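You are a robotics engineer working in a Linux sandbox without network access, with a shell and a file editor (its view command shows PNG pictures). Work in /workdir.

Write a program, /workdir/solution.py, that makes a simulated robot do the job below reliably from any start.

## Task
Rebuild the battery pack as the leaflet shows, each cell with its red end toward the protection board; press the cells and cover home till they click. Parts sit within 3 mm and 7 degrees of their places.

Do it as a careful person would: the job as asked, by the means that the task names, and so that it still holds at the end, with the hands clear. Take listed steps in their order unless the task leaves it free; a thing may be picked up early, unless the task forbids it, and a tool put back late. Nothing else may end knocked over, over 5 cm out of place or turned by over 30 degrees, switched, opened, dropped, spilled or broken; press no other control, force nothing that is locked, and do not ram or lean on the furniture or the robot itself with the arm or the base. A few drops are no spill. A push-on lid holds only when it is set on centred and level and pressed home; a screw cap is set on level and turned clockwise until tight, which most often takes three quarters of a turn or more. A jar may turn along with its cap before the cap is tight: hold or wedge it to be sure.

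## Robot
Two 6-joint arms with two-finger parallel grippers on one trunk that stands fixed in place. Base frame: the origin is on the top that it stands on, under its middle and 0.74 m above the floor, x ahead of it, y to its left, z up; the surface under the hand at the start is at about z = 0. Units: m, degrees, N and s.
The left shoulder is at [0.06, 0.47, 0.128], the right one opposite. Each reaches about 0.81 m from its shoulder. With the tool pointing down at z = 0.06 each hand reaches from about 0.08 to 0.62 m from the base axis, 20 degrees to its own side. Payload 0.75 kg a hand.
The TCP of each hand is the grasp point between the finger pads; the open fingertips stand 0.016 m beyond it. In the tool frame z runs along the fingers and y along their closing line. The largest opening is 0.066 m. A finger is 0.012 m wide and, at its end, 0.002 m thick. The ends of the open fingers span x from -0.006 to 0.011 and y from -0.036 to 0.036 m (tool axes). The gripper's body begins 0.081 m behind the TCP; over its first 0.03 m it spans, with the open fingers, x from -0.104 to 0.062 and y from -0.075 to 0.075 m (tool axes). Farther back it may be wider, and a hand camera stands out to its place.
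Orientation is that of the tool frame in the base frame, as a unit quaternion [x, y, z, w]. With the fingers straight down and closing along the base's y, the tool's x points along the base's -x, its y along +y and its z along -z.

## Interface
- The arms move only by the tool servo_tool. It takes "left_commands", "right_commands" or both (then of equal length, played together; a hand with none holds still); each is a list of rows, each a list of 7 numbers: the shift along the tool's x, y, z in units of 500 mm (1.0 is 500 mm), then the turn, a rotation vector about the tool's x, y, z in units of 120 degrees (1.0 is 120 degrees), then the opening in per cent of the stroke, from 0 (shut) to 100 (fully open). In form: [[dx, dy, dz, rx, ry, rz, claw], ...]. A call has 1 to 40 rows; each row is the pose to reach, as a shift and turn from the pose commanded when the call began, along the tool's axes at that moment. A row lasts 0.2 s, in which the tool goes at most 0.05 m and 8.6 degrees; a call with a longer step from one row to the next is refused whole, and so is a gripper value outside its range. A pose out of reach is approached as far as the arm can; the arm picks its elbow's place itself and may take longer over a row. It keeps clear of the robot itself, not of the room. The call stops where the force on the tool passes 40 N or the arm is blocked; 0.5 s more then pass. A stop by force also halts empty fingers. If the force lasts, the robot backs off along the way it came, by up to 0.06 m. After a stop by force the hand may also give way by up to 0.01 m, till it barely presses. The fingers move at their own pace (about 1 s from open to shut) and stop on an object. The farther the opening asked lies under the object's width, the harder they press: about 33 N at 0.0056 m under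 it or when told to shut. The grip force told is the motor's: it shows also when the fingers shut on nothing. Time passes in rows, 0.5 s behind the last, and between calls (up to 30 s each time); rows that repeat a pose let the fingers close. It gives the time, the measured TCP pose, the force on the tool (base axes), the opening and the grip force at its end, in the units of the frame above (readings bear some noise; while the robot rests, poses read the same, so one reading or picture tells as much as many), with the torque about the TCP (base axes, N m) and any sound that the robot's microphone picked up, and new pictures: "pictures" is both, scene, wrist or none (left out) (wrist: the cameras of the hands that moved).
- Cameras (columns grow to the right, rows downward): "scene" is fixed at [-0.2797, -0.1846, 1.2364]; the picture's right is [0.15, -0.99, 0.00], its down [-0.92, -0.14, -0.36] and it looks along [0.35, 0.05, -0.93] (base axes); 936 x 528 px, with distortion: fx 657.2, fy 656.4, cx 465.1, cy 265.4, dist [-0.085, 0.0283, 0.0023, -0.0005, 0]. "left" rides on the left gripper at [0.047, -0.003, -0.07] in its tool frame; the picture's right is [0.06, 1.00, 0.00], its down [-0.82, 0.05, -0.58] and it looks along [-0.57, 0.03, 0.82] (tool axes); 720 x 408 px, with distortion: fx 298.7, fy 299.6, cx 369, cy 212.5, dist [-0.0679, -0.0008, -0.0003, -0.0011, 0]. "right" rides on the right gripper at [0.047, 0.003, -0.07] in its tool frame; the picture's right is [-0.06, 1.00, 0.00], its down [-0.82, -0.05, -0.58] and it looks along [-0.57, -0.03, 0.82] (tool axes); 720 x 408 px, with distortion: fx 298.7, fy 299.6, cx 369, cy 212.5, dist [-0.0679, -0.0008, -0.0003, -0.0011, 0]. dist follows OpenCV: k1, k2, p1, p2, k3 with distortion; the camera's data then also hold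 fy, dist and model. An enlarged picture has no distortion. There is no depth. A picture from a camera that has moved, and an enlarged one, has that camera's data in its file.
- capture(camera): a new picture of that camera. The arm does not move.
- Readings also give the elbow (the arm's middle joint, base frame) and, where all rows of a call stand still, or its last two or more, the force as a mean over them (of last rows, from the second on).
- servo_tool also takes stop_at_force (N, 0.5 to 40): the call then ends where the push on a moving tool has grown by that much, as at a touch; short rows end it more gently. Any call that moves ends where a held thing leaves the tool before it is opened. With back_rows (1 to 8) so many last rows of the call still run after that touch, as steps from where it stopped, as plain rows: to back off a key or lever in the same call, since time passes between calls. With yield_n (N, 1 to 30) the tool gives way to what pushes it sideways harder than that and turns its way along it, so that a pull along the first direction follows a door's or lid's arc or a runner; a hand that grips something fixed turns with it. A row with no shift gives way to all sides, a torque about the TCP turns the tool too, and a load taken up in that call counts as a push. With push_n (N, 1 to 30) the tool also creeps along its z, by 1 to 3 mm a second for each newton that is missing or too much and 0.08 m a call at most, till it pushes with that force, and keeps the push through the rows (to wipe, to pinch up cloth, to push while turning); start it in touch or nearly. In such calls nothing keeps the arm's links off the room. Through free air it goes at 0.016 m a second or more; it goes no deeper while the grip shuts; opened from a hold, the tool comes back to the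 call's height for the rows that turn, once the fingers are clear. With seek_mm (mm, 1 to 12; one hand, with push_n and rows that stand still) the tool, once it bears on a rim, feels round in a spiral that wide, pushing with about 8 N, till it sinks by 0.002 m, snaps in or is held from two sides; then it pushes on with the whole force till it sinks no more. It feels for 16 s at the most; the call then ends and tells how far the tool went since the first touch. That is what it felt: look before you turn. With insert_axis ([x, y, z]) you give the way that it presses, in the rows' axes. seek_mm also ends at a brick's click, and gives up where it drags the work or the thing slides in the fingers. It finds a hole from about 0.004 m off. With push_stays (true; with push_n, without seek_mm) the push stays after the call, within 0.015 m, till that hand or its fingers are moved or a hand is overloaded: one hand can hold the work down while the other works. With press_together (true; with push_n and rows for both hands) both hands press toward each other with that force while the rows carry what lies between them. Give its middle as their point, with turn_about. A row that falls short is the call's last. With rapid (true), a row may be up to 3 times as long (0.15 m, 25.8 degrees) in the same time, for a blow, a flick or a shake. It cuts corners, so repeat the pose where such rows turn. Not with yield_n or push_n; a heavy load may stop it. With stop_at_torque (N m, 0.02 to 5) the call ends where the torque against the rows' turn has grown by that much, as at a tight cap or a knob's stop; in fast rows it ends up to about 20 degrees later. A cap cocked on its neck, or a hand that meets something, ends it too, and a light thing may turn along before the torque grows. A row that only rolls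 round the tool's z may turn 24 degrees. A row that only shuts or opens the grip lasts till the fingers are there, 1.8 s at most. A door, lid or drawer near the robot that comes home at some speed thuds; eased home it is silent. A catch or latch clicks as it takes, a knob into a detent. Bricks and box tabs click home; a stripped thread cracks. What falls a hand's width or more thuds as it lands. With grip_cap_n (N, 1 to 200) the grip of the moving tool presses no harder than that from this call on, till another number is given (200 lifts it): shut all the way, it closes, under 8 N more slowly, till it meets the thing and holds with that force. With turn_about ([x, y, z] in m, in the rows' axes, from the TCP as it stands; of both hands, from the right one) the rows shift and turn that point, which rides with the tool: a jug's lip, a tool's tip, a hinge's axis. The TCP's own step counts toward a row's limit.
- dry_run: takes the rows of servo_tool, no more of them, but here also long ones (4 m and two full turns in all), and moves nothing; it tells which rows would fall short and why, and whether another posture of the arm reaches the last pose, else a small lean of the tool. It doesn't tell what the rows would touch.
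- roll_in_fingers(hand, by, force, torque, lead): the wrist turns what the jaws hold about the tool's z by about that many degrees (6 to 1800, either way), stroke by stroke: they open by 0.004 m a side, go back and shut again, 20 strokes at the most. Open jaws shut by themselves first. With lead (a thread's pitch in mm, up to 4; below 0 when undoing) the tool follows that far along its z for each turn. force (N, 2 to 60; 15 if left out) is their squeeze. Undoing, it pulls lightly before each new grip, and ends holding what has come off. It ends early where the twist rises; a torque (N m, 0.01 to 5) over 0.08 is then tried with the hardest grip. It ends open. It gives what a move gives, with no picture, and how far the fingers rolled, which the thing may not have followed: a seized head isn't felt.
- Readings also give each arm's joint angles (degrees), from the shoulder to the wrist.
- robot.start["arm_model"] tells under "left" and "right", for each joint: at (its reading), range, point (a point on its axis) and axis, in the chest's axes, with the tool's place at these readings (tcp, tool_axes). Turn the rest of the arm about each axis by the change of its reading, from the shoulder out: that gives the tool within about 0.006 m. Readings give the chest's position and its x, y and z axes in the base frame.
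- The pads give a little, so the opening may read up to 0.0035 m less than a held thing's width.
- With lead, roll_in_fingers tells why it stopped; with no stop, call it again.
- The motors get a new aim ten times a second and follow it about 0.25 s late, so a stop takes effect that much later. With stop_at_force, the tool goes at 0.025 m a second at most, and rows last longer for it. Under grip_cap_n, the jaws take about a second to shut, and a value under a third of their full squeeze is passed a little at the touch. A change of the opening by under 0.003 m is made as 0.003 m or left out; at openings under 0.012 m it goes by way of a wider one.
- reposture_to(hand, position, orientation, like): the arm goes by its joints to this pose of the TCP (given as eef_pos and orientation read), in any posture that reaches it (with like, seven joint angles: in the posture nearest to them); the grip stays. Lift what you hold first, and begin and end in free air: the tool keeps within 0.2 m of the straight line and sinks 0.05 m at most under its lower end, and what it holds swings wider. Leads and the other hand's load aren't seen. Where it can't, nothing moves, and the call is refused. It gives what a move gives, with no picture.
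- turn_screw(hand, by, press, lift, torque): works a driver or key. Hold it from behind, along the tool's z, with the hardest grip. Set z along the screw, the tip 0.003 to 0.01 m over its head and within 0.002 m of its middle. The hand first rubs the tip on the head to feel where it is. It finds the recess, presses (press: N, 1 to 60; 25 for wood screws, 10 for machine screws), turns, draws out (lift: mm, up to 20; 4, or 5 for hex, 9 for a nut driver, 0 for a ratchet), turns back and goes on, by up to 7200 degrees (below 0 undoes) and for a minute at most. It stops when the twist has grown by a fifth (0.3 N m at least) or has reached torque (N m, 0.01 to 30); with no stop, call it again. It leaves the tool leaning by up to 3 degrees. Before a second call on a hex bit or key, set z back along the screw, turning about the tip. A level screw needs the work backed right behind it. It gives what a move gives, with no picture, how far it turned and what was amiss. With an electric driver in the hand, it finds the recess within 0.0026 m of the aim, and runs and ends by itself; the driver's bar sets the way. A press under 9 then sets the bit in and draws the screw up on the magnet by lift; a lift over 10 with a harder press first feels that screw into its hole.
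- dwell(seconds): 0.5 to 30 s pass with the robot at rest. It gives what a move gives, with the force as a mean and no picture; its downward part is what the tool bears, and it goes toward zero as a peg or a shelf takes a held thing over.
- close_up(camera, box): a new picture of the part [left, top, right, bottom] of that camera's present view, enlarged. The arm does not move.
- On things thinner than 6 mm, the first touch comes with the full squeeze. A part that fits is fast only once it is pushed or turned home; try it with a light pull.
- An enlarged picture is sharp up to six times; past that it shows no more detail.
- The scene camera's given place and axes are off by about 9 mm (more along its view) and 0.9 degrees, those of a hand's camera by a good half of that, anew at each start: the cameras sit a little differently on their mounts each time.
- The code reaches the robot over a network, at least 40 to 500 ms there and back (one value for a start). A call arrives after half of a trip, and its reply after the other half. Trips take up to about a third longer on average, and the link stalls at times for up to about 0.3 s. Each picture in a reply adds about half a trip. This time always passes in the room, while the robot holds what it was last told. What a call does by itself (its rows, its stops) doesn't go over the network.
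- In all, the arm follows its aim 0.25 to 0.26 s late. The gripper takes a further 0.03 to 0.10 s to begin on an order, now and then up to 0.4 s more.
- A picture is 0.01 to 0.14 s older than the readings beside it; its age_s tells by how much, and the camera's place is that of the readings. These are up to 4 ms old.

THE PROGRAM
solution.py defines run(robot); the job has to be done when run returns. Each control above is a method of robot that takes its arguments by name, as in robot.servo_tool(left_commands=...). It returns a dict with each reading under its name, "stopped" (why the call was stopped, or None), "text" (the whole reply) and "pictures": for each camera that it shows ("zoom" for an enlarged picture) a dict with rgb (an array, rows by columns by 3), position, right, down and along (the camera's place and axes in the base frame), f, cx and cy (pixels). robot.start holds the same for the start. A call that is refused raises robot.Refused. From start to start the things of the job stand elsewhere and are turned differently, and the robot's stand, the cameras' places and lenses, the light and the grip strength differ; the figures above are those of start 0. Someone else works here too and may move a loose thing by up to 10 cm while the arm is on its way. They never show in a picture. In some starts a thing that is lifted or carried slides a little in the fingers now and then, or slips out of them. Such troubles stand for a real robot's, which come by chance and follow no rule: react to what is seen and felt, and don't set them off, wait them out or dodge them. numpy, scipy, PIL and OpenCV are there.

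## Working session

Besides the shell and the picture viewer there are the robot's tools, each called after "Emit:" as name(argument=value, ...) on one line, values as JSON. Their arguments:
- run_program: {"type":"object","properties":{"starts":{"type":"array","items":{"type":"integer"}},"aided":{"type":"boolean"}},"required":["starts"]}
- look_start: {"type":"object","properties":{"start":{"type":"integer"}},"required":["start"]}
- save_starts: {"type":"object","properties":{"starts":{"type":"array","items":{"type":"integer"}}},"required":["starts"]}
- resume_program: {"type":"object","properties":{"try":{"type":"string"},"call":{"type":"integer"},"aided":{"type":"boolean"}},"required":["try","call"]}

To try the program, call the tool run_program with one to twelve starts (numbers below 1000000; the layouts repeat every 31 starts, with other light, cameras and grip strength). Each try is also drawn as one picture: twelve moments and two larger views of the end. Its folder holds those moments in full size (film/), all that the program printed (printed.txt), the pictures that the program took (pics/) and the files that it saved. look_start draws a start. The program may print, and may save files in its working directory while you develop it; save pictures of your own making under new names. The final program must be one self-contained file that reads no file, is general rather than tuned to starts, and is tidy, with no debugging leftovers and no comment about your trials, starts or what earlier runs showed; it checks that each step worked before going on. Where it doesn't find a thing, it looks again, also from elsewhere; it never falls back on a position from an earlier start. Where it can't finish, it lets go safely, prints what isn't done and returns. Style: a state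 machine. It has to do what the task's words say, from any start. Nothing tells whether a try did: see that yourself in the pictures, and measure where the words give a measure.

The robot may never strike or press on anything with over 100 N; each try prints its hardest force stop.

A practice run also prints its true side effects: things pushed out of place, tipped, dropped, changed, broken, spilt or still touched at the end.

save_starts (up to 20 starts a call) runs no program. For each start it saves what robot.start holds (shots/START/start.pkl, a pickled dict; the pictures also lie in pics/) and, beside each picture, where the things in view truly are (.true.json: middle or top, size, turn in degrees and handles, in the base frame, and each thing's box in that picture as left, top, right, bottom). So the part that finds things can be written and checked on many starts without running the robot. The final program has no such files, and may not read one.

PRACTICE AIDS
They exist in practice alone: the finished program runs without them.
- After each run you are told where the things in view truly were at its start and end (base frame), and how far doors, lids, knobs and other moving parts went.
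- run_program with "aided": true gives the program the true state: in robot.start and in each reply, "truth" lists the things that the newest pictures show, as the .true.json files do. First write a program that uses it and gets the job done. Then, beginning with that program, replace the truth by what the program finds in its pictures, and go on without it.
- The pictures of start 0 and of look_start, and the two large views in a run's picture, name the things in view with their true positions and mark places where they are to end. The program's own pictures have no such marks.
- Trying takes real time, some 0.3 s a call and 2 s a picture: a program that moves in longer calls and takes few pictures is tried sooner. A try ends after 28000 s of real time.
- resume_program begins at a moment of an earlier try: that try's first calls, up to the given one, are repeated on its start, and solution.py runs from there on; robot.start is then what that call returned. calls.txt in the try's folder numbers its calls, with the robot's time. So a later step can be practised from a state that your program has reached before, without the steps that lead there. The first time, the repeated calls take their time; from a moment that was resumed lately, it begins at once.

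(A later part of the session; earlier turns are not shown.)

```bash
cd /workdir; cat src/20_vision.py; cat dev/debug.py; ls dev; cat dev/graspstat.py dev/lg.sh dev/trans.py
```

```text
# ---------------------------------------------------------------- fitting outlines of known shapes to pictures

# Colour measures: weights of the shares of red, green and blue, and of the brightness. Of a tint's measures, at least
# one is higher inside an outline than outside; the first is what shows from afar.
TINTS = {"red": [(1, -1, 0, 0)], "green": [(-0.5, 1, -0.5, 0)], "grey": [(-1, 0, 1, 0)], "bluish": [(-3, 0, 3, 0)],
         "beige": [(1, 0, -1, 0)], "dark": [(0, 0, 0, -0.2)], "light": [(0, 0, 0, 0.2)],
         "cream": [(0, 0, 0, 0.2), (0, 0, 0, -0.1), (0.5, -1, 0.5, 0)]}
# The least and the most that a step in a measure counts for in a search, where that is not the usual.
RISE, USUAL_RISE = {"red": (-0.1, 0.2), "grey": (-0.03, 0.06), "bluish": (-0.02, 0.07)}, (-0.04, 0.08)


class View:
    """An undistorted picture with its lens, and the pose that its camera is said to have."""

    def __init__(self, rgb, f, centre, told):
        self.rgb, self.f, self.centre, self.told = np.asarray(rgb, np.float32), f, np.array(centre, float), told
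        self.size = np.array(self.rgb.shape[1::-1])
        self.smooth = cv2.GaussianBlur(self.rgb, (0, 0), 0.6)

    @classmethod
    def of(cls, picture):
        axes = squared(np.c_[picture["right"], picture["down"], picture["along"]])
        told = pose(np.array(picture["position"]) * 1000, axes)
        return cls(picture["rgb"], float(picture["f"]), (picture["cx"], picture["cy"]), told)

    def pixels(self, points):
        return points[..., :2] / np.maximum(points[..., 2:], 1.0) * self.f + self.centre

    def holds(self, pixels, border=2):
        return ((pixels > border) & (pixels < self.size - 1 - border)).all(-1)

    def sample(self, pixels, image=None):
        grid = np.asarray(pixels, np.float32)
        return cv2.remap(self.smooth if image is None else image, grid[..., 0], grid[..., 1], cv2.INTER_LINEAR,
                         borderMode=cv2.BORDER_REPLICATE)

    def levelled(self, camera, area, height, grain):
        """The picture that the camera would take looking straight down on an area, at 'grain' mm to the pixel."""
        (left, right), (near, far) = area
        x, y = np.meshgrid(np.arange(left, right, grain), np.arange(far, near, -grain))
        seen = move(inv(camera), np.stack([x, y, np.full_like(x, height)], -1))
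        blur = max(0.4 * grain * self.f / np.median(np.linalg.norm(seen, axis=-1)), 0.3)
        rgb = self.sample(self.pixels(seen), cv2.GaussianBlur(self.rgb, (0, 0), blur))
        eye = camera[:3, 3]
        centre = (eye[0] - left) / grain, (far - eye[1]) / grain
        return View(rgb, (eye[2] - height) / grain, centre, pose(eye, turn(EX, 180)))


def close_up(robot, camera, points=None):
    """A camera's whole view without distortion, or the part that holds some points given in the camera's frame."""
    lens = robot.start["pictures"][camera]
    size = np.array(lens["rgb"].shape[1::-1], float)
    corner, part = np.zeros(2), size
    if points is not None:
        flat = np.clip(points[:, :2] / np.maximum(points[:, 2:], 10), -1.3, 1.3)
        flat *= 1 + lens.get("dist", [0])[0] * (flat ** 2).sum(1, keepdims=True)
        pixels = np.clip(flat * lens["f"] + (lens["cx"], lens["cy"]), 0, size)
        part = size * np.clip((np.ptp(pixels, axis=0) / size).max(), 1 / 6, 1)
        corner = np.clip((pixels.min(0) + pixels.max(0) - part) / 2, 0, size - part)
    box = [int(round(edge)) for edge in (*corner, *(corner + part))]
    return View.of(robot.close_up(camera=camera, box=box)["pictures"]["zoom"])


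def measure(rgb, tint):
    total = rgb.sum(-1, keepdims=True)
    return np.concatenate([rgb / (total + 30), np.log(total + 40)], -1) @ np.array(TINTS[tint], np.float32).T


def outline(view, solids, T, blockers=(), spacing=4.0):
    """Points on the visible outlines of solids at pose T in the camera's frame: their solids' numbers, places, directions.

    Blockers are solids in the camera's frame that may stand in the way."""
    eye = inv(T)[:3, 3]
    owner, points, tangents = [np.zeros(0, int)], [np.zeros((0, 3))], [np.zeros((0, 3))]
    for k, solid in enumerate(solids):
        pairs = solid.edges(eye) if solid.tint else []
        if not len(pairs):
            continue
        a, b = solid.corners[pairs[:, 0]], solid.corners[pairs[:, 1]]
        ends = move(T, a), move(T, b)
        length = np.linalg.norm(view.pixels(ends[0]) - view.pixels(ends[1]), axis=1)
        total = np.cumsum(np.minimum(length, 1200)) / spacing
        count = np.diff(np.r_[0, np.round(total)]).astype(int)
        edge = np.repeat(np.arange(len(pairs)), count)
        share = (np.arange(len(edge)) - np.repeat(np.cumsum(count) - count, count) + 0.5) / count[edge]
        owner.append(np.full(len(edge), k))
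        points.append(a[edge] + share[:, None] * (b - a)[edge])
        tangents.append(((b - a) / np.linalg.norm(b - a, axis=1, keepdims=True))[edge])
    owner, points, tangents = map(np.concatenate, (owner, points, tangents))
    seen = move(T, points)
    keep = (seen[:, 2] > 20) & view.holds(view.pixels(seen), 4)
    owner, points, tangents, seen = owner[keep], points[keep], tangents[keep], seen[keep]
    keep = np.ones(len(points), bool)
    for k, solid in enumerate(solids):
        if not solid.hollow:
            keep &= ~(solid.hides(eye, points, -0.05) & (owner != k))
    for solid in blockers:
        keep &= ~solid.hides(np.zeros(3), seen, 1.0)
    return owner[keep], points[keep], tangents[keep]


def inwards(view, solids, T, owner, points, tangents):
    """The pixels of outline points, and the direction in the picture that leads from each into its solid."""
    here = view.pixels(move(T, points))
    along = view.pixels(move(T, points + 0.1 * tangents)) - here
    inward = along[:, ::-1] * (1, -1) / (np.linalg.norm(along, axis=1, keepdims=True) + 1e-12)
    middles = np.array([s.rings[-1].mean(0) if s.only_top else s.middle for s in solids])
    return here, inward * np.sign(((view.pixels(move(T, middles))[owner] - here) * inward).sum(1))[:, None]


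def match(view, solids, T, reach, blockers=(), spacing=4.0):
    """Looks across each outline point, up to 'reach' pixels, for the edge that belongs there."""
    owner, points, tangents = outline(view, solids, T, blockers, spacing)
    if not len(points):
        return owner, points, tangents, np.zeros((0, 2)), np.zeros((0, 2)), np.zeros(0)
    here, inward = inwards(view, solids, T, owner, points, tangents)
    along = inward[:, ::-1] * (1, -1)
    half = int(np.ceil(reach)) + 2
    across = np.arange(-half, half + 1)
    line = here[:, None] + across[None, :, None] * inward[:, None]
    colours = sum(view.sample(line + s * along[:, None]) for s in (-1.5, 0.0, 1.5)) / 3
    rise = view.holds(line[:, 1:-1], 1).astype(np.float32)
    for tint in {solids[k].tint for k in set(owner)}:
        mine = np.array([s.tint == tint for s in solids])[owner]
        level = measure(colours[mine], tint)
        rise[mine] *= (level[:, 2:] - level[:, :-2]).max(-1)
    inner = rise[:, 1:-1]
    peak = (inner >= rise[:, :-2]) & (inner >= rise[:, 2:])
    best = np.argmax(np.minimum(inner, 0.2) * peak * np.exp(-0.5 * (across[2:-2] / reach) ** 2), 1)
    rows = np.arange(len(best))
    strength = np.clip((inner[rows, best] - 0.015) / 0.03, 0, 1) * peak[rows, best]
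    near = colours[rows[:, None], np.clip(best[:, None] + np.arange(-1, 6), 0, 2 * half)]
    return owner, points, tangents, inward, here + (across[2:-2][best] + steepest(near))[:, None] * inward, strength


def steepest(colours):
    """Where, from the middle of seven samples across an edge, the one colour turns fastest into the other."""
    mix = (colours * (colours[:, 5] - colours[:, 1])[:, None]).sum(-1)
    rise = mix[:, 2:] - mix[:, :-2]
    best = np.argmax(rise[:, 1:4], 1)
    low, top, high = (rise[np.arange(len(best)), best + k] for k in range(3))
    return best - 1 + np.clip(0.5 * (low - high) / np.minimum(low - 2 * top + high, -1e-9), -0.5, 0.5)


class Fit:
    """The pose of a shape in the camera's frame, which points of its outline were found, and how firm the pose is."""

    def __init__(self, T, found, owner, ends, hinge, firmness):
        self.T, self.found, self.owner, self.ends, self.hinge, self.firmness = T, found, owner, ends, hinge, firmness
        self.support = float(found.mean()) if len(found) else 0.0

    def good(self, support, count=40, among=slice(None)):
        return len(self.found[among]) >= count and self.found[among].mean() >= support

    def whole(self, support, count=40):
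        """Whether the edges across the shape were found too; those along it fit just as well when it is shifted."""
        return self.good(support, count) and self.good(0.7 * support, 8, self.ends)


def fit_outline(view, solids, T, doubt, reaches, blockers=(), pivot=(0, 0, 0), spacing=4.0):
    """Refines a shape's pose. 'doubt' bounds it (mm and degrees, in the shape's axes about the pivot);
    'reaches' are the search widths of the rounds, in mm at the pivot."""
    hinge, start = pose(pivot), T
    stiffness = np.diag(1 / (np.array(doubt, float) * DEGREES) ** 2)
    firmness = np.zeros((6, 6))
    for reach in reaches:
        width = max(reach * view.f / max(np.linalg.norm(move(T, pivot)), 60), 2.0)
        _, points, _, inward, target, strength = match(view, solids, T, width, blockers, spacing)
        for narrow in (1.0, 0.7, 0.5, 0.35, 0.35):
            seen = move(T, points)
            miss = ((target - view.pixels(seen)) * inward).sum(1)
            bound = max(width * narrow, 1.3)
            weight = strength * np.clip(1 - (miss / bound) ** 2, 0, 1) ** 2 / max(bound, 2.0) ** 2
            slope = np.c_[inward, -(inward * seen[:, :2]).sum(1) / seen[:, 2]] * (view.f / seen[:, 2:]) @ T[:3, :3]
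            J = np.c_[slope, np.cross(points - pivot, slope)]
            firmness = J.T @ (J * weight[:, None])
            pull = J.T @ (weight * miss) - stiffness @ unstep(inv(start @ hinge) @ T @ hinge)
            T = T @ hinge @ step(np.linalg.solve(firmness + stiffness, pull)) @ inv(hinge)
    width = max(0.5 * view.f / max(np.linalg.norm(move(T, pivot)), 60), 1.2)
    owner, points, tangents, inward, target, strength = match(view, solids, T, 2 * width, blockers, spacing)
    miss = ((target - view.pixels(move(T, points))) * inward).sum(1)
    return Fit(T, (np.abs(miss) < width) & (strength > 0.25), owner, np.abs(tangents[:, 0]) < 0.5, hinge, firmness)


def tint_maps(image, solids, blur):
    return {tint: cv2.split(cv2.GaussianBlur(measure(image, tint), (0, 0), blur))
            for tint in {s.tint for s in solids} if tint}


def probes(view, solids, T, width, blockers=(), spacing=8.0):
    """Outline points with the image offset that leads 'width' mm inward from each, and their tints."""
    owner, points, tangents = outline(view, solids, T, blockers, spacing)
    offsets = inwards(view, solids, T, owner, points, tangents)[1] * np.maximum(width * view.f / move(T, points)[:, 2:], 1.2)
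    return points, offsets, np.array([s.tint for s in solids])[owner]


def slide(view, solids, T, shifts, turns=(0,), lifts=(0,), pitch=2.0, blockers=(), pivot=(0, 0, 0)):
    """Tries a shape at a grid of places round T (in its own x and y, up to 'shifts' mm) and gives the best."""
    pixel = view.f / max(np.linalg.norm(move(T, pivot)), 60)
    points, inward, tints = probes(view, solids, T, 0.8 * pitch, blockers, max(3 * pixel, 4))
    if len(points) < 10:
        return T
    maps = tint_maps(view.rgb, solids, max(0.45 * pitch * pixel, 0.6))
    grid = np.stack(np.meshgrid(*[np.arange(-s, s + 0.01, pitch) for s in shifts], [0.0]), -1).reshape(-1, 3)
    best = (-np.inf, T)
    for angle in turns:
        for lift in lifts:
            base = T @ pose(np.add(pivot, (0, 0, lift)), turn(EZ, angle)) @ pose(np.negative(pivot))
            at = view.pixels(move(base, points)[None] + (grid @ base[:3, :3].T)[:, None])
            score = np.zeros(len(grid))
            for tint in set(tints):
                mine = tints == tint
                rise = np.max([view.sample(at[:, mine] + inward[mine], level) - view.sample(at[:, mine] - inward[mine], level)
                               for level in maps[tint]], 0)
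                score += (np.clip(rise, -0.05, 0.15) * view.holds(at[:, mine])).sum(1)
            if score.max() > best[0]:
                best = (score.max(), base @ pose(grid[score.argmax()]))
    return best[1]


def hunt(view, camera, solids, area, height, grain, headings, count):
    """The likeliest poses of a shape that lies at some height in an area of the frame in which the camera is given."""
    pad = int(max(np.linalg.norm(solid.corners, axis=1).max() for solid in solids) * 1.7 / grain) + 3
    (left, right), (near, far) = area
    flat = view.levelled(camera, np.add(area, (-pad * grain, pad * grain)), height, grain)
    maps = tint_maps(flat.rgb, solids, 0.7)
    columns, rows = flat.size - 2 * pad
    middle = left + columns // 2 * grain, far - rows // 2 * grain, height
    best, angles = np.zeros((rows, columns), np.float32), np.zeros((rows, columns))
    for angle in headings:
        T = inv(flat.told) @ pose(middle, turn(EZ, angle))
        points, inward, tints = probes(flat, solids, T, 1.3 * grain, spacing=2.5)
        at = flat.pixels(move(T, points)) - (columns // 2, rows // 2)
        pairs = np.clip(np.round(np.c_[at + inward, at - inward]), 0, 2 * pad).astype(int)
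        score = np.ones_like(best)
        for tint, (level, *_) in maps.items():
            total, (least, most) = np.zeros_like(best), RISE.get(tint, USUAL_RISE)
            mine = pairs[tints == tint]
            mine = mine[::len(mine) // 40 + 1]
            for a, b, c, d in mine:
                total += np.clip(level[b:b + rows, a:a + columns] - level[d:d + rows, c:c + columns], least, most)
            score *= np.maximum(total, 0) / (max(len(mine), 1) * most)
        angles[score > best], best = angle, np.maximum(score, best)
    peaks = np.argwhere((best == ndimage.maximum_filter(best, 7)) & (best > 0))
    peaks = peaks[np.argsort(-best[tuple(peaks.T)])[:count]]
    return [(best[row, column], pose((left + column * grain, far - row * grain, height), turn(EZ, angles[row, column])))
            for row, column in peaks]


# ================= dev logging (not part of the final program)
import pickle as _pk, re as _re, time as _time, traceback as _tb, io as _io
np.set_printoptions(precision=1, suppress=True, linewidth=200)
_LOG, _OUT, _J, _N, _T = [], [], [], [0], []
def _p(*a): _OUT.append(' '.join(x if isinstance(x, str) else ('%.2f' % x if isinstance(x, (float, np.floating)) else str(x)) for x in a))
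def _xt(r): return [l for l in r['text'].split('\n') if not _re.match(r'(left|right)_(eef_pos|orientation|ft_force|moment|gripper_width|finger_force|joint angles|elbow|mean force):|time:|stops so far|chest |(left|right) joints allow', l)]
def _f(T): return '(%.1f %.1f %.1f|y%.1f p%.1f r%.1f)' % (*T[:3, 3], heading(T[:3, 0]), np.degrees(np.arcsin(T[2, 0])), np.degrees(np.arcsin(T[2, 1])))
def _h(T): return '(%.1f %.1f %.1f|t%.0f)' % (*move(T, TIP), tilt(T))
class _Robot:
    def __init__(s, r): s.r, s.start, s.Refused, s.last = r, r.start, r.Refused, None
    def servo_tool(s, **k):
        _N[0] += 1
        if _N[0] > globals().get('MAX_CALLS', 750): raise RuntimeError('dev cap')
        try: t = _time.time(); r = s.r.servo_tool(**k); _T.append(('s', len(list(k.values())[0]), _time.time() - t, r['time']))
        except s.Refused as e: _p('   REFUSED', str(e)[:200]); raise
        s.last = r; side = list(k)[0].split('_')[0]; F = np.array(r[side + '_ft_force'])
        if _xt(r) or r['stopped'] or np.linalg.norm(F) > 22: _p('   ! call', _N[0], side, r['stopped'], str(_xt(r))[:260], F)
        return r
    def dry_run(s, **k):
        _N[0] += 1; t = _time.time(); r = s.r.dry_run(**k); _T.append(('d', len(list(k.values())[0]), _time.time() - t, 0))
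        if 'short' in r['text']: _p('   dry', r['text'][:300])
        return r
    def close_up(s, **k):
        _N[0] += 1; t = _time.time(); r = s.r.close_up(**k); _T.append((k['camera'], r['pictures']['zoom']['f'], _time.time() - t, 0)); p = dict(r['pictures']['zoom']); p['rgb'] = cv2.imencode('.jpg', np.ascontiguousarray(p['rgb']), [1, 96, cv2.IMWRITE_JPEG_SAMPLING_FACTOR, cv2.IMWRITE_JPEG_SAMPLING_FACTOR_444])[1]
        e = dict(name=_STATE[0], camera=k['camera'], pic=p, truth=r.get('truth'), scene=_J[0].scene, base=_J[0].arms[0].base)
        for a in _J[0].arms:
            if a.side == k['camera']: e.update(q=a.q, w=a.width, tool=a.tool(), mount=a.mount, hold=_J[0].hold)
        e['placed'] = [(x.kind.name, x.T) for x in _J[0].bench.placed()]; e['loose'] = [(x.kind.name, x.T) for x in _J[0].bench.loose]
        if _J[0].plan: e['part'] = (_J[0].plan.part.kind.name, _J[0].plan.part.T)
        _LOG.append(e); _p('   pic', len(_LOG) - 1, k['camera'], 'f%.0f' % p['f']); return r
_STATE = ['']
def _wrap_state(name):
    fn = getattr(Job, name)
    def w(s):
        _STATE[0] = name; t = _time.process_time(); _p('>', name, 'call', _N[0]); nxt = fn(s)
        if name == 'choose' and s.plan: _p('   plan', s.plan.seat.name, s.plan.arm.side, s.plan.cost, _f(s.plan.part.T), _h(s.plan.grasp), 'try', s.plan.seat.tries, 'twist', s.plan.twist)
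        if name in ('survey', 'search', 'look_around'): _p('   loose', *[x.kind.name[:2] + _f(x.T) for x in s.bench.loose])
        if name == 'approach' and s.plan: _p('   plan', s.plan.arm.side, s.plan.cost, _h(s.plan.grasp))
        if name == 'grasp': _p('   width', s.plan.arm.width, 'held', _f(inv(s.hold)) if s.hold is not None else None)
        if name == 'calibrate': _p('   x', s.calibration.x, 'res', np.abs(s.calibration.misses(s.calibration.x)[30:]).max())
        _SEQ.append(name); _CPU[name] = _CPU.get(name, 0) + _time.process_time() - t
        return nxt
    setattr(Job, name, w)
_SEQ, _CPU = [], {}
for _n in 'begin scout survey calibrate search choose reconsider inspect take_aim approach look_around grasp carry lay back_off press check recover finish'.split():
    if hasattr(Job, _n): _wrap_state(_n)
_kc = Job.keep_centred
def _kc2(s, shell, tol):
    r = _kc(s, shell, tol)
    if r is not shell: _p('   RECENTRED', _f(shell))
    return r
Job.keep_centred = _kc2
_fo = fit_outline; _FITS = []
def fit_outline(*a, **k):
    f = _fo(*a, **k); _FITS.append(f); return f
def _wrap_fn(name, show):
    fn = globals()[name]
    def w(*a, **k):
        _FITS.clear(); r = fn(*a, **k); _p('  ', name, show(r, *a), *['%.2f/%d(e%.2f/%d)' % (f.support, len(f.found), f.found[f.ends].mean() if f.ends.any() else 0, f.ends.sum()) for f in _FITS[:6]]); return r
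    globals()[name] = w
_o = lambda r, *a: None if r is None else _f(r)
_wrap_fn('refine_part', _o); _wrap_fn('refine_held', _o); _wrap_fn('find_fixture', _o); _wrap_fn('find_shell', _o)
_wrap_fn('fit_shell', lambda r, v, arm, *a: unstep(inv(r.hinge) @ arm.camera() @ r.T @ r.hinge) / DEGREES)
_wrap_fn('fit_fingertips', lambda r, *a: move(r.T, TIP)); _wrap_fn('find_seated', lambda r, v, c, seat, b: '%s %s %s' % (seat.holds(r), seat.name, _f(c @ _FITS[-1].T)))
def _wrap_arm(name, show):
    fn = getattr(Arm, name)
    def w(s, *a, **k):
        r = fn(s, *a, **k); _p('     ', name, r, *show(s, *a)); return r
    setattr(Arm, name, w)
_F = lambda s: np.array((_J[0].robot.last or _J[0].robot.start)[s.side + '_ft_force'])
_wrap_arm('settle', lambda s, T, *a: (move(s.tool(), TIP) - move(T, TIP), gap(s.tool(), T)[1]))
_wrap_arm('glide', lambda s, *T: (_h(s.tool()), move(s.tool(), TIP) - move(T[-1], TIP), _F(s)))
_wrap_arm('grip', lambda s, o: (o, s.width, _h(s.tool())))
_wrap_arm('lead_for', lambda s, o: (o, _h(s.tool()), _F(s)))
def run(robot):
    t0 = _time.time(); j = Job(_Robot(robot)); _J.append(j)
    if 'STOP_AT' in globals(): setattr(Job, STOP_AT, lambda s: s.finish)
    try: j.run()
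    except Exception: _p(_tb.format_exc()); print(_tb.format_exc()[-300:])
    finally:
        _p('cpu', str({k: round(v) for k, v in _CPU.items()}))
        open('log.txt', 'w').write('\n'.join(_OUT) + '\n'); _pk.dump(_LOG, open('log.pkl', 'wb')); _pk.dump((t0, _time.time(), _T), open('time.pkl', 'wb'))
        print(''.join(x[:2] + ' ' for x in _SEQ if x not in ('grasp', 'carry', 'lay', 'approach')), len(_LOG), 'pics', _N[0], 'calls')
P0.pkl
P1.pkl
P2.pkl
a.png
b.png
ba.py
base.py
build.sh
c.png
cal.pkl
cams.pkl
debug.py
doubt.py
drop.py
e1.py
e10.py
e11.py
e12.py
e13.py
e14.py
e2.py
e3.py
e4.py
e5.py
e6.py
e7.py
e8.py
e9.py
exp2.py
exp3.py
exp4.py
exp5.py
exp6.py
explib.py
fing.py
geo1.py
geo2.py
geo3.py
geo4.py
geo5.py
graspstat.py
lay.py
laystat.py
lg.sh
m0.png
m12.png
m18.png
m24.png
m30.png
m6.png
mc1.py
mont.py
o0.txt
o1.txt
old_kin.py
plan1.py
plan2.py
probe1.py
show.py
sub.py
t1.py
t10.py
t11.py
t12.py
t13.py
t14.py
t15.py
t16.py
t17.py
t18.py
t19.py
t2.py
t20.py
t21.py
t22.py
t23.py
t24.py
t25.py
t26.py
t27.py
t28.py
t29.py
t3.py
t30.py
t31.py
t32.py
t33.py
t34.py
t35.py
t36.py
t37.py
t38.pkl
t38.py
t39.py
t3b.py
t4.py
t40.py
t41.py
t42.py
t43.py
t44.py
t45.py
t46.py
t47.py
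t48.py
t49.py
t5.py
t50.py
t51.py
t52.py
t53.py
t54.pkl
t54.py
t6.py
t7.py
t8.py
t9.py
tm.py
trans.py
xlib.py
xlib2.py
import glob,re,sys
for f in sorted(glob.glob('/workdir/runs/%s_*/log.txt'%sys.argv[1])):
    if '024_start700045' in f: continue
    S=re.split(r'\n> ',open(f).read()); kind=None
    for k,s in enumerate(S):
        m=re.search(r'plan (protection|cell|cover).*twist (\S+)',s)
        if m: kind,tw=m.groups()
        if s.startswith('grasp') and kind=='cell':
            p=re.findall(r'plan \w+ (\S+) \((\S+) (\S+) (\S+)\|t(\d+)\)',S[k-1])[-1]
            part=re.findall(r'refine_part (\(.*?\))',S[k-1])[-1]
            g=re.findall(r'glide \w+ (\(.*?\)) (\[.*?\]) (\[.*?\])',s); gr=re.findall(r'grip True 0 (\S+) (\(.*?\))',s)
            h=re.findall(r'refine_held \((\S+) \S+ (\S+)\|y\S+ p(\S+)',S[k+1])
            ok=S[k+1][:5]+'>'+S[k+2][:3]
            if int(p[4])>=int(sys.argv[2]) or ok!='carry>lay':
                print(f.split('/')[-2].replace('_start',':').ljust(10),'cost',p[0].rjust(5),'t'+p[4],'tw',tw,part.split('|')[0][1:].ljust(19),'z',p[3],g[1][1].ljust(17),g[1][2].ljust(19),'rel' if len(g)>3 else '   ',gr[0][0] if gr else '-',gr[0][1].split()[-1] if gr else '-',*(h[0] if h else ()),ok)
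#!/bin/bash
# lg.sh RUN START : filtered log
grep -v "glide True\|settle True\|lead_for \|pic \|width" /workdir/runs/$(printf %03d $1)_start$2/log.txt
import glob,re,sys
USUAL={('approach','grasp'),('grasp','carry'),('carry','lay'),('lay','press'),('lay','check'),('press','choose'),('check','choose')}
for f in sorted(glob.glob('/workdir/runs/%s_*/log.txt'%sys.argv[1])):
    kind=None; lines=open(f).read().split('\n'); out=[]
    for i,l in enumerate(lines):
        m=re.match(r'   plan (protection|cell|cover)',l)
        if m: kind=m.group(1)[:3]
        if l.startswith('> '):
            st=l.split()[1]
            nxt=next((x.split()[1] for x in lines[i+1:] if x.startswith('> ')),None)
            if st in('lay','grasp','press','carry','check','approach') and (st,nxt) not in USUAL: out.append(f'{kind}:{st[:5]}>{nxt[:5]}@{l.split()[3]}')
    F=[max(abs(float(x)) for x in re.findall(r'-?\d+\.\d*',l[l.rfind('['):])) for l in lines if l.startswith('   ! call') and l.rstrip().endswith(']')]
    print(f.split('/')[-2],'F%.0f'%max(F,default=0),*out)
```

```bash
cd /workdir/dev; python graspstat.py '031' 24; python trans.py '031'
```

```text
031:420013 cost  5.69 t25 tw 0 -141.9 -167.1 9.2   z 5.5 [0.2 2.5 0.9]     [1.9 0.3 5.4]           16.80 5.4|t26) 11.6 13.4 8.6 carry>lay
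031:420013 cost  9.83 t36 tw 0 88.7 -213.8 9.1     z 6.7 [0.6 2.7 2. ]     [  3.7 -15.2  13.8] rel 16.80 9.1|t36) 4.4 16.7 -0.3 carry>lay
031:420015 cost  9.27 t36 tw 0 39.3 -189.6 9.1     z 6.7 [2.  1.4 1.9]     [ 1.2 -9.4  8.9]    rel 16.80 9.5|t36) carry>rec
031:420015 cost  6.98 t30 tw 0 -10.6 -160.7 10.6   z 6.3 [-0.6  2.8  2.7]  [1.5 3.1 8.3]       rel 16.80 10.0|t30) 1.6 16.1 -1.5 carry>lay
031:420015 cost 20.66 t42 tw 0 28.6 -211.6 9.1     z 8.4 [1.4 1.  1.2]     [ 2.9 -4.8  7.8]    rel 0.00 14.9|t43) choos>app
031:420015 cost 30.46 t48 tw 0 23.4 -222.4 9.1     z 9.1 [1.3 2.3 1.4]     [ 1.4 -7.4  6.3]    rel 16.00 11.4|t48) carry>rec
031:420016 cost  6.37 t30 tw 0 -27.7 -207.0 9.8    z 6.3 [ 0.4 -1.2  1.6]  [0.7 0.2 4.4]           16.90 6.1|t30) 2.7 13.0 -1.5 carry>lay
031:420017 cost  6.35 t24 tw 0 150.3 -82.4 14.1    z 10.4 [-1.   1.9  1. ]  [-0.4 -0.3  2.9]        16.90 10.7|t24) 3.2 11.4 -2.3 carry>lay
031:420017 cost 31.10 t48 tw 0 6.7 -186.7 9.4      z 9.4 [-2.2  1.   1.6]  [2.6 6.6 6.4]       rel 0.00 12.7|t48) choos>app
031:420017 cost 46.16 t48 tw 0 11.3 -195.1 9.1     z 9.8 [-0.7  1.2  1.6]  [3.3 0.  7.1]           16.70 10.2|t49) -21.3 22.3 6.9 carry>lay
031:420018 cost 10.26 t31 tw 0 -136.0 -134.7 9.1   z 7.4 [-0.3  3.6  5.1]  [ 4.6  4.2 12.8]    rel 0.00 17.7|t31) choos>app
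031:420018 cost 14.02 t34 tw 0 -135.8 -138.4 9.1   z 7.5 [-1.8  0.6  1.3]  [ 1.7  9.8 10.9]    rel 16.80 9.3|t34) -4.5 18.2 -16.0 carry>lay
031:420018 cost  6.02 t25 tw 0 -49.9 -81.7 14.5    z 10.9 [-0.9  0.9  1. ]  [1.3 2.5 5.9]           16.90 11.4|t25) 3.0 12.4 -7.6 carry>lay
031:420018 cost  7.48 t25 tw 0 42.2 -112.3 14.1    z 11.3 [-0.1  1.5  1.1]  [ 2.3 -1.5  6.8]        16.90 11.0|t25) 11.5 13.3 8.0 carry>lay
031:420019 cost  7.48 t30 tw 0 -124.9 -161.5 9.1   z 5.8 [0.1 2.5 2.4]     [ 2.7 -0.5  5.5]    rel 17.00 8.7|t30) 12.4 15.6 -0.0 carry>lay
031:420019 cost  6.44 t30 tw 0 135.6 -205.2 9.6    z 6.2 [-1.5  1.5  1.6]  [2.2 0.4 5. ]       rel 17.00 8.5|t30) 1.7 15.3 -0.0 carry>lay
031_start420012 F24 cov:lay>back_@313
031_start420013 F27
031_start420014 F28
031_start420015 F15 cel:carry>recov@225 cel:grasp>choos@275 cel:appro>choos@284 cel:carry>recov@295
031_start420016 F29
031_start420017 F24 pro:carry>recov@52 cel:grasp>choos@254
031_start420018 F25 cel:grasp>choos@186 cov:lay>back_@345
031_start420019 F25 cov:check>press@315 cov:check>press@325
031_start420020 F17
031_start420021 F15
031_start420022 F26 pro:appro>look_@41
031_start420023 F23 pro:lay>back_@58 pro:lay>back_@69 pro:lay>back_@79 pro:check>surve@96 pro:lay>back_@113 cov:lay>back_@383
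```

```bash
cd /workdir; grep -n "" runs/031_start420015/log.txt | sed -n '/call 21[0-9]/,$p' | cut -c1-220 | head -190
```

```text
218:> choose call 212
219:   plan cell 1 of the near row right 9.12 (38.4 -189.3 9.1|y150.9 p-0.0 r0.0) (37.6 -190.8 6.7|t36) try 1 twist 0
220:> approach call 212
221:   pic 25 right f446
222:   refine_part (39.3 -189.6 9.1|y149.0 p0.4 r-0.0) 0.93/226(e0.97/68)
223:   plan right 9.27 (38.4 -191.1 6.7|t36)
224:> grasp call 218
225:      glide True (42.4 -180.5 23.6|t36) [-2.1  0.6  0.8] [0.5 1.8 3. ]
226:      settle True [-0.2 -0.3 -1. ] 0.15
227:      glide True (40.4 -189.7 8.6|t36) [2.  1.4 1.9] [ 1.2 -9.4  8.9]
228:      settle False [2.1 1.4 1.8] 0.39
229:      glide True (37.5 -192.0 9.4|t36) [-2.9 -2.3 -1. ] [ 0.3 -2.6 -1.7]
230:      grip True 0 16.80 (37.2 -192.1 9.5|t36)
231:   ! call 225 right stopped in row 7 (right hand): the held thing left the tool; the commanded pose is now the measured one ['stopped in row 7 (right hand): the held thing left the tool; the commanded pose is now the
232:      glide False (38.7 -194.0 52.1|t36) [ 1.5 -1.9 -2.4] [-1.1 -1.6  0.9]
233:   width 0.00 held (3.5 -0.0 14.5|y-179.7 p-0.4 r0.0)
234:> carry call 225
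235:> recover call 225
236:      grip True 25.00 24.80 (39.2 -193.6 51.7|t36)
237:      glide True (41.2 -194.8 80.6|t36) [ 2.  -1.2 -1. ] [ 0.4  0.  -4.6]
238:> survey call 227
239:   pic 26 scene f758
240:   find_shell (0.1 0.6 -0.4|y0.0 p-0.1 r0.5) 0.79/853(e0.72/292) 0.40/861(e0.03/291) 0.36/842(e0.09/290)
241:   loose co(20.5 89.4 4.6|y0.3 p-0.3 r-0.0)
242:> search call 230
243:   pic 27 right f228
244:   loose co(20.5 89.4 4.6|y0.3 p-0.3 r-0.0) ce(29.7 -212.9 6.9|y150.2 p-0.8 r0.0) ce(-10.2 -160.3 7.4|y-154.6 p-0.6 r0.0)
245:> choose call 234
246:   plan cell 2 of the near row left 9.96 (-10.2 -160.3 7.4|y-154.6 p-0.6 r0.0) (-9.8 -161.2 5.7|t30) try 1 twist 0
247:> approach call 234
248:   pic 28 left f460
249:   refine_part (-10.6 -160.7 10.6|y-155.0 p0.3 r-0.0) 0.90/234(e0.97/79)
250:   plan left 6.98 (-9.6 -162.9 6.3|t30)
251:> grasp call 240
252:      glide True (-13.7 -153.3 23.6|t30) [ 0.   0.5 -0. ] [-1.4  6.8  1.2]
253:      settle True [ 0.   0.5 -0. ] 0.13
254:      glide True (-10.2 -160.1 9.0|t30) [-0.6  2.8  2.7] [1.5 3.1 8.3]
255:      settle False [-0.6  2.8  2.7] 0.47
256:      glide True (-10.0 -164.9 9.2|t30) [ 0.2 -4.7 -2.6] [-0.7  1.8 -1.6]
257:      grip True 0 16.80 (-9.5 -164.8 10.0|t30)
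258:      glide True (-10.2 -165.1 47.2|t30) [-0.7 -0.3 -7.8] [ 1.  -0.1 -4.8]
259:   width 16.80 held (2.2 -0.0 13.3|y0.0 p0.2 r0.0)
260:> carry call 246
261:   pic 29 left f335
262:   refine_held (1.6 -0.2 16.1|y-0.2 p-1.5 r0.0) 0.84/165(e0.68/76)
263:   fit_shell [-0.5 -0.3 -0.5 -0.2  0.5  0. ] 0.95/484(e0.82/71)
264:> lay call 250
265:      glide True (-9.2 -14.8 48.8|t8) [0.1 0.6 1.8] [-3.8  7.8 -1.4]
266:      settle True [ 0.6  0.  -0.6] 0.32
267:      glide True (-8.1 -16.3 39.1|t8) [ 1.3 -0.8  1.6] [ 0.4 -0.7  2. ]
268:      settle True [ 0.3 -0.5 -0. ] 0.25
269:      glide True (-11.8 -16.5 31.3|t2) [ 1.2 -1.   4.5] [-1.2  7.3  3.1]
270:      grip True 25.00 24.80 (-11.9 -16.4 29.4|t2)
271:      glide True (-14.8 -17.2 53.0|t3) [-2.9 -0.8 -6.4] [ 0.7  0.6 -3.1]
272:> press call 260
273:      settle True [0.2 0.5 1.1] 0.21
274:      glide True (-13.8 -14.6 40.6|t0) [-0.6  0.6  3.3] [-0.8  3.   3.5]
275:      lead_for [-0.   0.8  0.4 -0.5 -0.1 -0. ] 9 (-13.8 -14.6 40.6|t0) [-0.8  3.   3.5]
276:      lead_for [-0.   1.3  0.7 -0.8 -0.1 -0. ] 15 (-14.0 -15.2 35.8|t1) [-2.   1.5  6. ]
277:   ! call 266 left None ['heard: snap'] [-3.   5.5 14.2]
278:      lead_for [-0.   1.8  1.  -1.  -0.2 -0. ] 21 (-13.7 -15.1 33.5|t1) [-3.   5.5 14.2]
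279:      glide True (-14.8 -15.7 54.2|t1) [-1.7 -0.5 -0.1] [ 0.  -0.7 -3.8]
280:> choose call 269
281:   plan cell 1 of the near row right 42.71 (29.7 -212.9 6.9|y150.2 p-0.8 r0.0) (23.4 -207.7 8.2|t42) try 2 twist 0
282:> approach call 269
283:   pic 30 right f509
284:   refine_part (28.6 -211.6 9.1|y149.9 p-0.0 r-0.0) 0.97/270(e1.00/79)
285:   plan right 20.66 (21.3 -208.2 8.4|t42)
286:> grasp call 275
287:      glide True (28.0 -195.8 21.7|t42) [-0.1  0.8 -1.5] [0.  0.4 2.3]
288:      settle True [-0.7 -0.5  0.8] 0.34
289:      glide True (22.8 -207.2 9.6|t42) [1.4 1.  1.2] [ 2.9 -4.8  7.8]
290:      settle False [1.1 1.  1.1] 0.34
291:      glide True (19.1 -211.3 11.0|t42) [-3.3 -4.2  0.5] [ 0.5 -0.3 -0.1]
292:      grip True 0 0.00 (15.7 -210.1 14.9|t43)
293:      grip True 25.00 24.80 (15.7 -210.8 14.6|t43)
294:   ! call 284 right None ["right hand out of reach, approached as far as the arm can: row 1 (row 1: the arm would meet the robot's body; short by 0.007 m and 0.0 degrees)"] [-0.1 -0.9  0.9]
295:      glide False (15.7 -210.8 14.6|t43) [  0.   0. -30.] [-0.1 -0.9  0.9]
296:   width 24.80 held None
297:> choose call 284
298:   plan cell 1 of the near row right 21.07 (28.6 -211.6 9.1|y149.9 p-0.0 r0.0) (21.3 -208.2 8.4|t42) try 3 twist 0
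299:> approach call 284
300:   dry right hand would fall short: row 2, 3, 4 (row 2: the arm would meet the robot's body; short by 0.001 m and 3.0 degrees; another posture of the arm reaches the last pose)
301:   plan right 21.07 (21.3 -208.2 8.4|t42)
302:> choose call 285
303:   plan cell 1 of the near row right 27.33 (28.6 -211.6 9.1|y149.9 p-0.0 r0.0) (35.5 -215.6 9.1|t43) try 4 twist 0
304:> approach call 285
305:   pic 31 right f465
306:   refine_part (23.4 -222.4 9.1|y146.5 p-0.2 r0.0) 0.99/196(e1.00/56)
307:   plan right 30.46 (23.4 -222.4 9.1|t48)
308:> grasp call 288
309:      glide True (30.9 -209.0 23.2|t48) [-0.6  1.   0.7] [1.1 0.6 2.9]
310:      settle True [-0.5 -0.  -0. ] 0.27
311:      glide True (24.7 -220.0 10.5|t48) [1.3 2.3 1.4] [ 1.4 -7.4  6.3]
312:      settle False [-0.7  1.6  1.3] 0.35
313:      glide True (22.4 -225.9 10.7|t48) [-0.4 -5.2 -1.1] [ 0.4 -1.8 -1.6]
314:      grip True 0 16.00 (21.7 -226.0 11.4|t48)
315:   ! call 295 right stopped in row 3 (right hand): the held thing left the tool; the commanded pose is now the measured one ['stopped in row 3 (right hand): the held thing left the tool; the commanded pose is now the
316:      glide False (22.9 -225.9 25.3|t48) [  1.3   0.1 -31.1] [-0.3 -0.6  1.1]
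317:   width 0.00 held (2.5 -0.0 14.6|y-179.7 p-0.7 r0.0)
318:> carry call 295
319:> recover call 295
320:      grip True 25.00 24.80 (22.7 -226.0 25.5|t48)
321:      glide True (24.7 -227.1 52.8|t48) [ 2.  -1.1 -2.7] [ 0.3 -0.1 -4.9]
322:> survey call 297
323:   pic 32 scene f758
324:   find_shell (0.0 0.5 -0.2|y0.0 p-0.1 r0.5) 0.78/878(e0.72/292) 0.39/887(e0.03/291) 0.41/869(e0.13/293)
325:   loose co(20.5 89.4 4.6|y0.3 p-0.3 r-0.0)
326:> search call 300
327:   pic 33 right f228
328:   loose co(20.5 89.4 4.6|y0.3 p-0.3 r-0.0) ce(15.8 -246.0 8.8|y93.3 p-0.6 r0.0)
329:> choose call 304
330:   plan cell 1 of the near row right inf (15.8 -246.0 8.8|y93.3 p-0.6 r0.0) (19.9 -241.3 5.6|t63) try 5 twist 0
331:> reconsider call 304
332:> choose call 304
333:   plan cell 1 of the near row right inf (15.8 -246.0 8.8|y93.3 p-0.6 r0.0) (19.9 -241.3 5.6|t63) try 6 twist 0
334:> reconsider call 304
335:> choose call 304
336:   plan cell 1 of the near row right inf (15.8 -246.0 8.8|y93.3 p-0.6 r0.0) (19.9 -241.3 5.6|t63) try 7 twist 0
337:> reconsider call 304
338:> choose call 304
339:   plan cell 1 of the near row right inf (15.8 -246.0 8.8|y93.3 p-0.6 r0.0) (19.9 -241.3 5.6|t63) try 8 twist 0
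340:> reconsider call 304
341:> choose call 304
342:   plan cell 1 of the near row right inf (15.8 -246.0 8.8|y93.3 p-0.6 r0.0) (19.9 -241.3 5.6|t63) try 9 twist 0
343:> reconsider call 304
344:> choose call 304
345:   plan cell 1 of the near row right inf (15.8 -246.0 8.8|y93.3 p-0.6 r0.0) (19.9 -241.3 5.6|t63) try 10 twist 0
346:> reconsider call 304
347:> choose call 304
348:   plan cell 1 of the near row right inf (15.8 -246.0 8.8|y93.3 p-0.6 r0.0) (19.9 -241.3 5.6|t63) try 11 twist 0
349:> reconsider call 304
350:> choose call 304
351:   plan cell 1 of the near row right inf (15.8 -246.0 8.8|y93.3 p-0.6 r0.0) (19.9 -241.3 5.6|t63) try 12 twist 0
352:> reconsider call 304
353:> choose call 304
354:   plan cell 1 of the near row right inf (15.8 -246.0 8.8|y93.3 p-0.6 r0.0) (19.9 -241.3 5.6|t63) try 13 twist 0
355:> finish call 304
356:cpu {'begin': 0, 'survey': 6, 'calibrate': 13, 'search': 1, 'choose': 68, 'approach': 23, 'grasp': 0, 'carry': 1, 'lay': 0, 'check': 0, 'press': 0, 'recover': 0, 'reconsider': 0, 'finish': 0}
```

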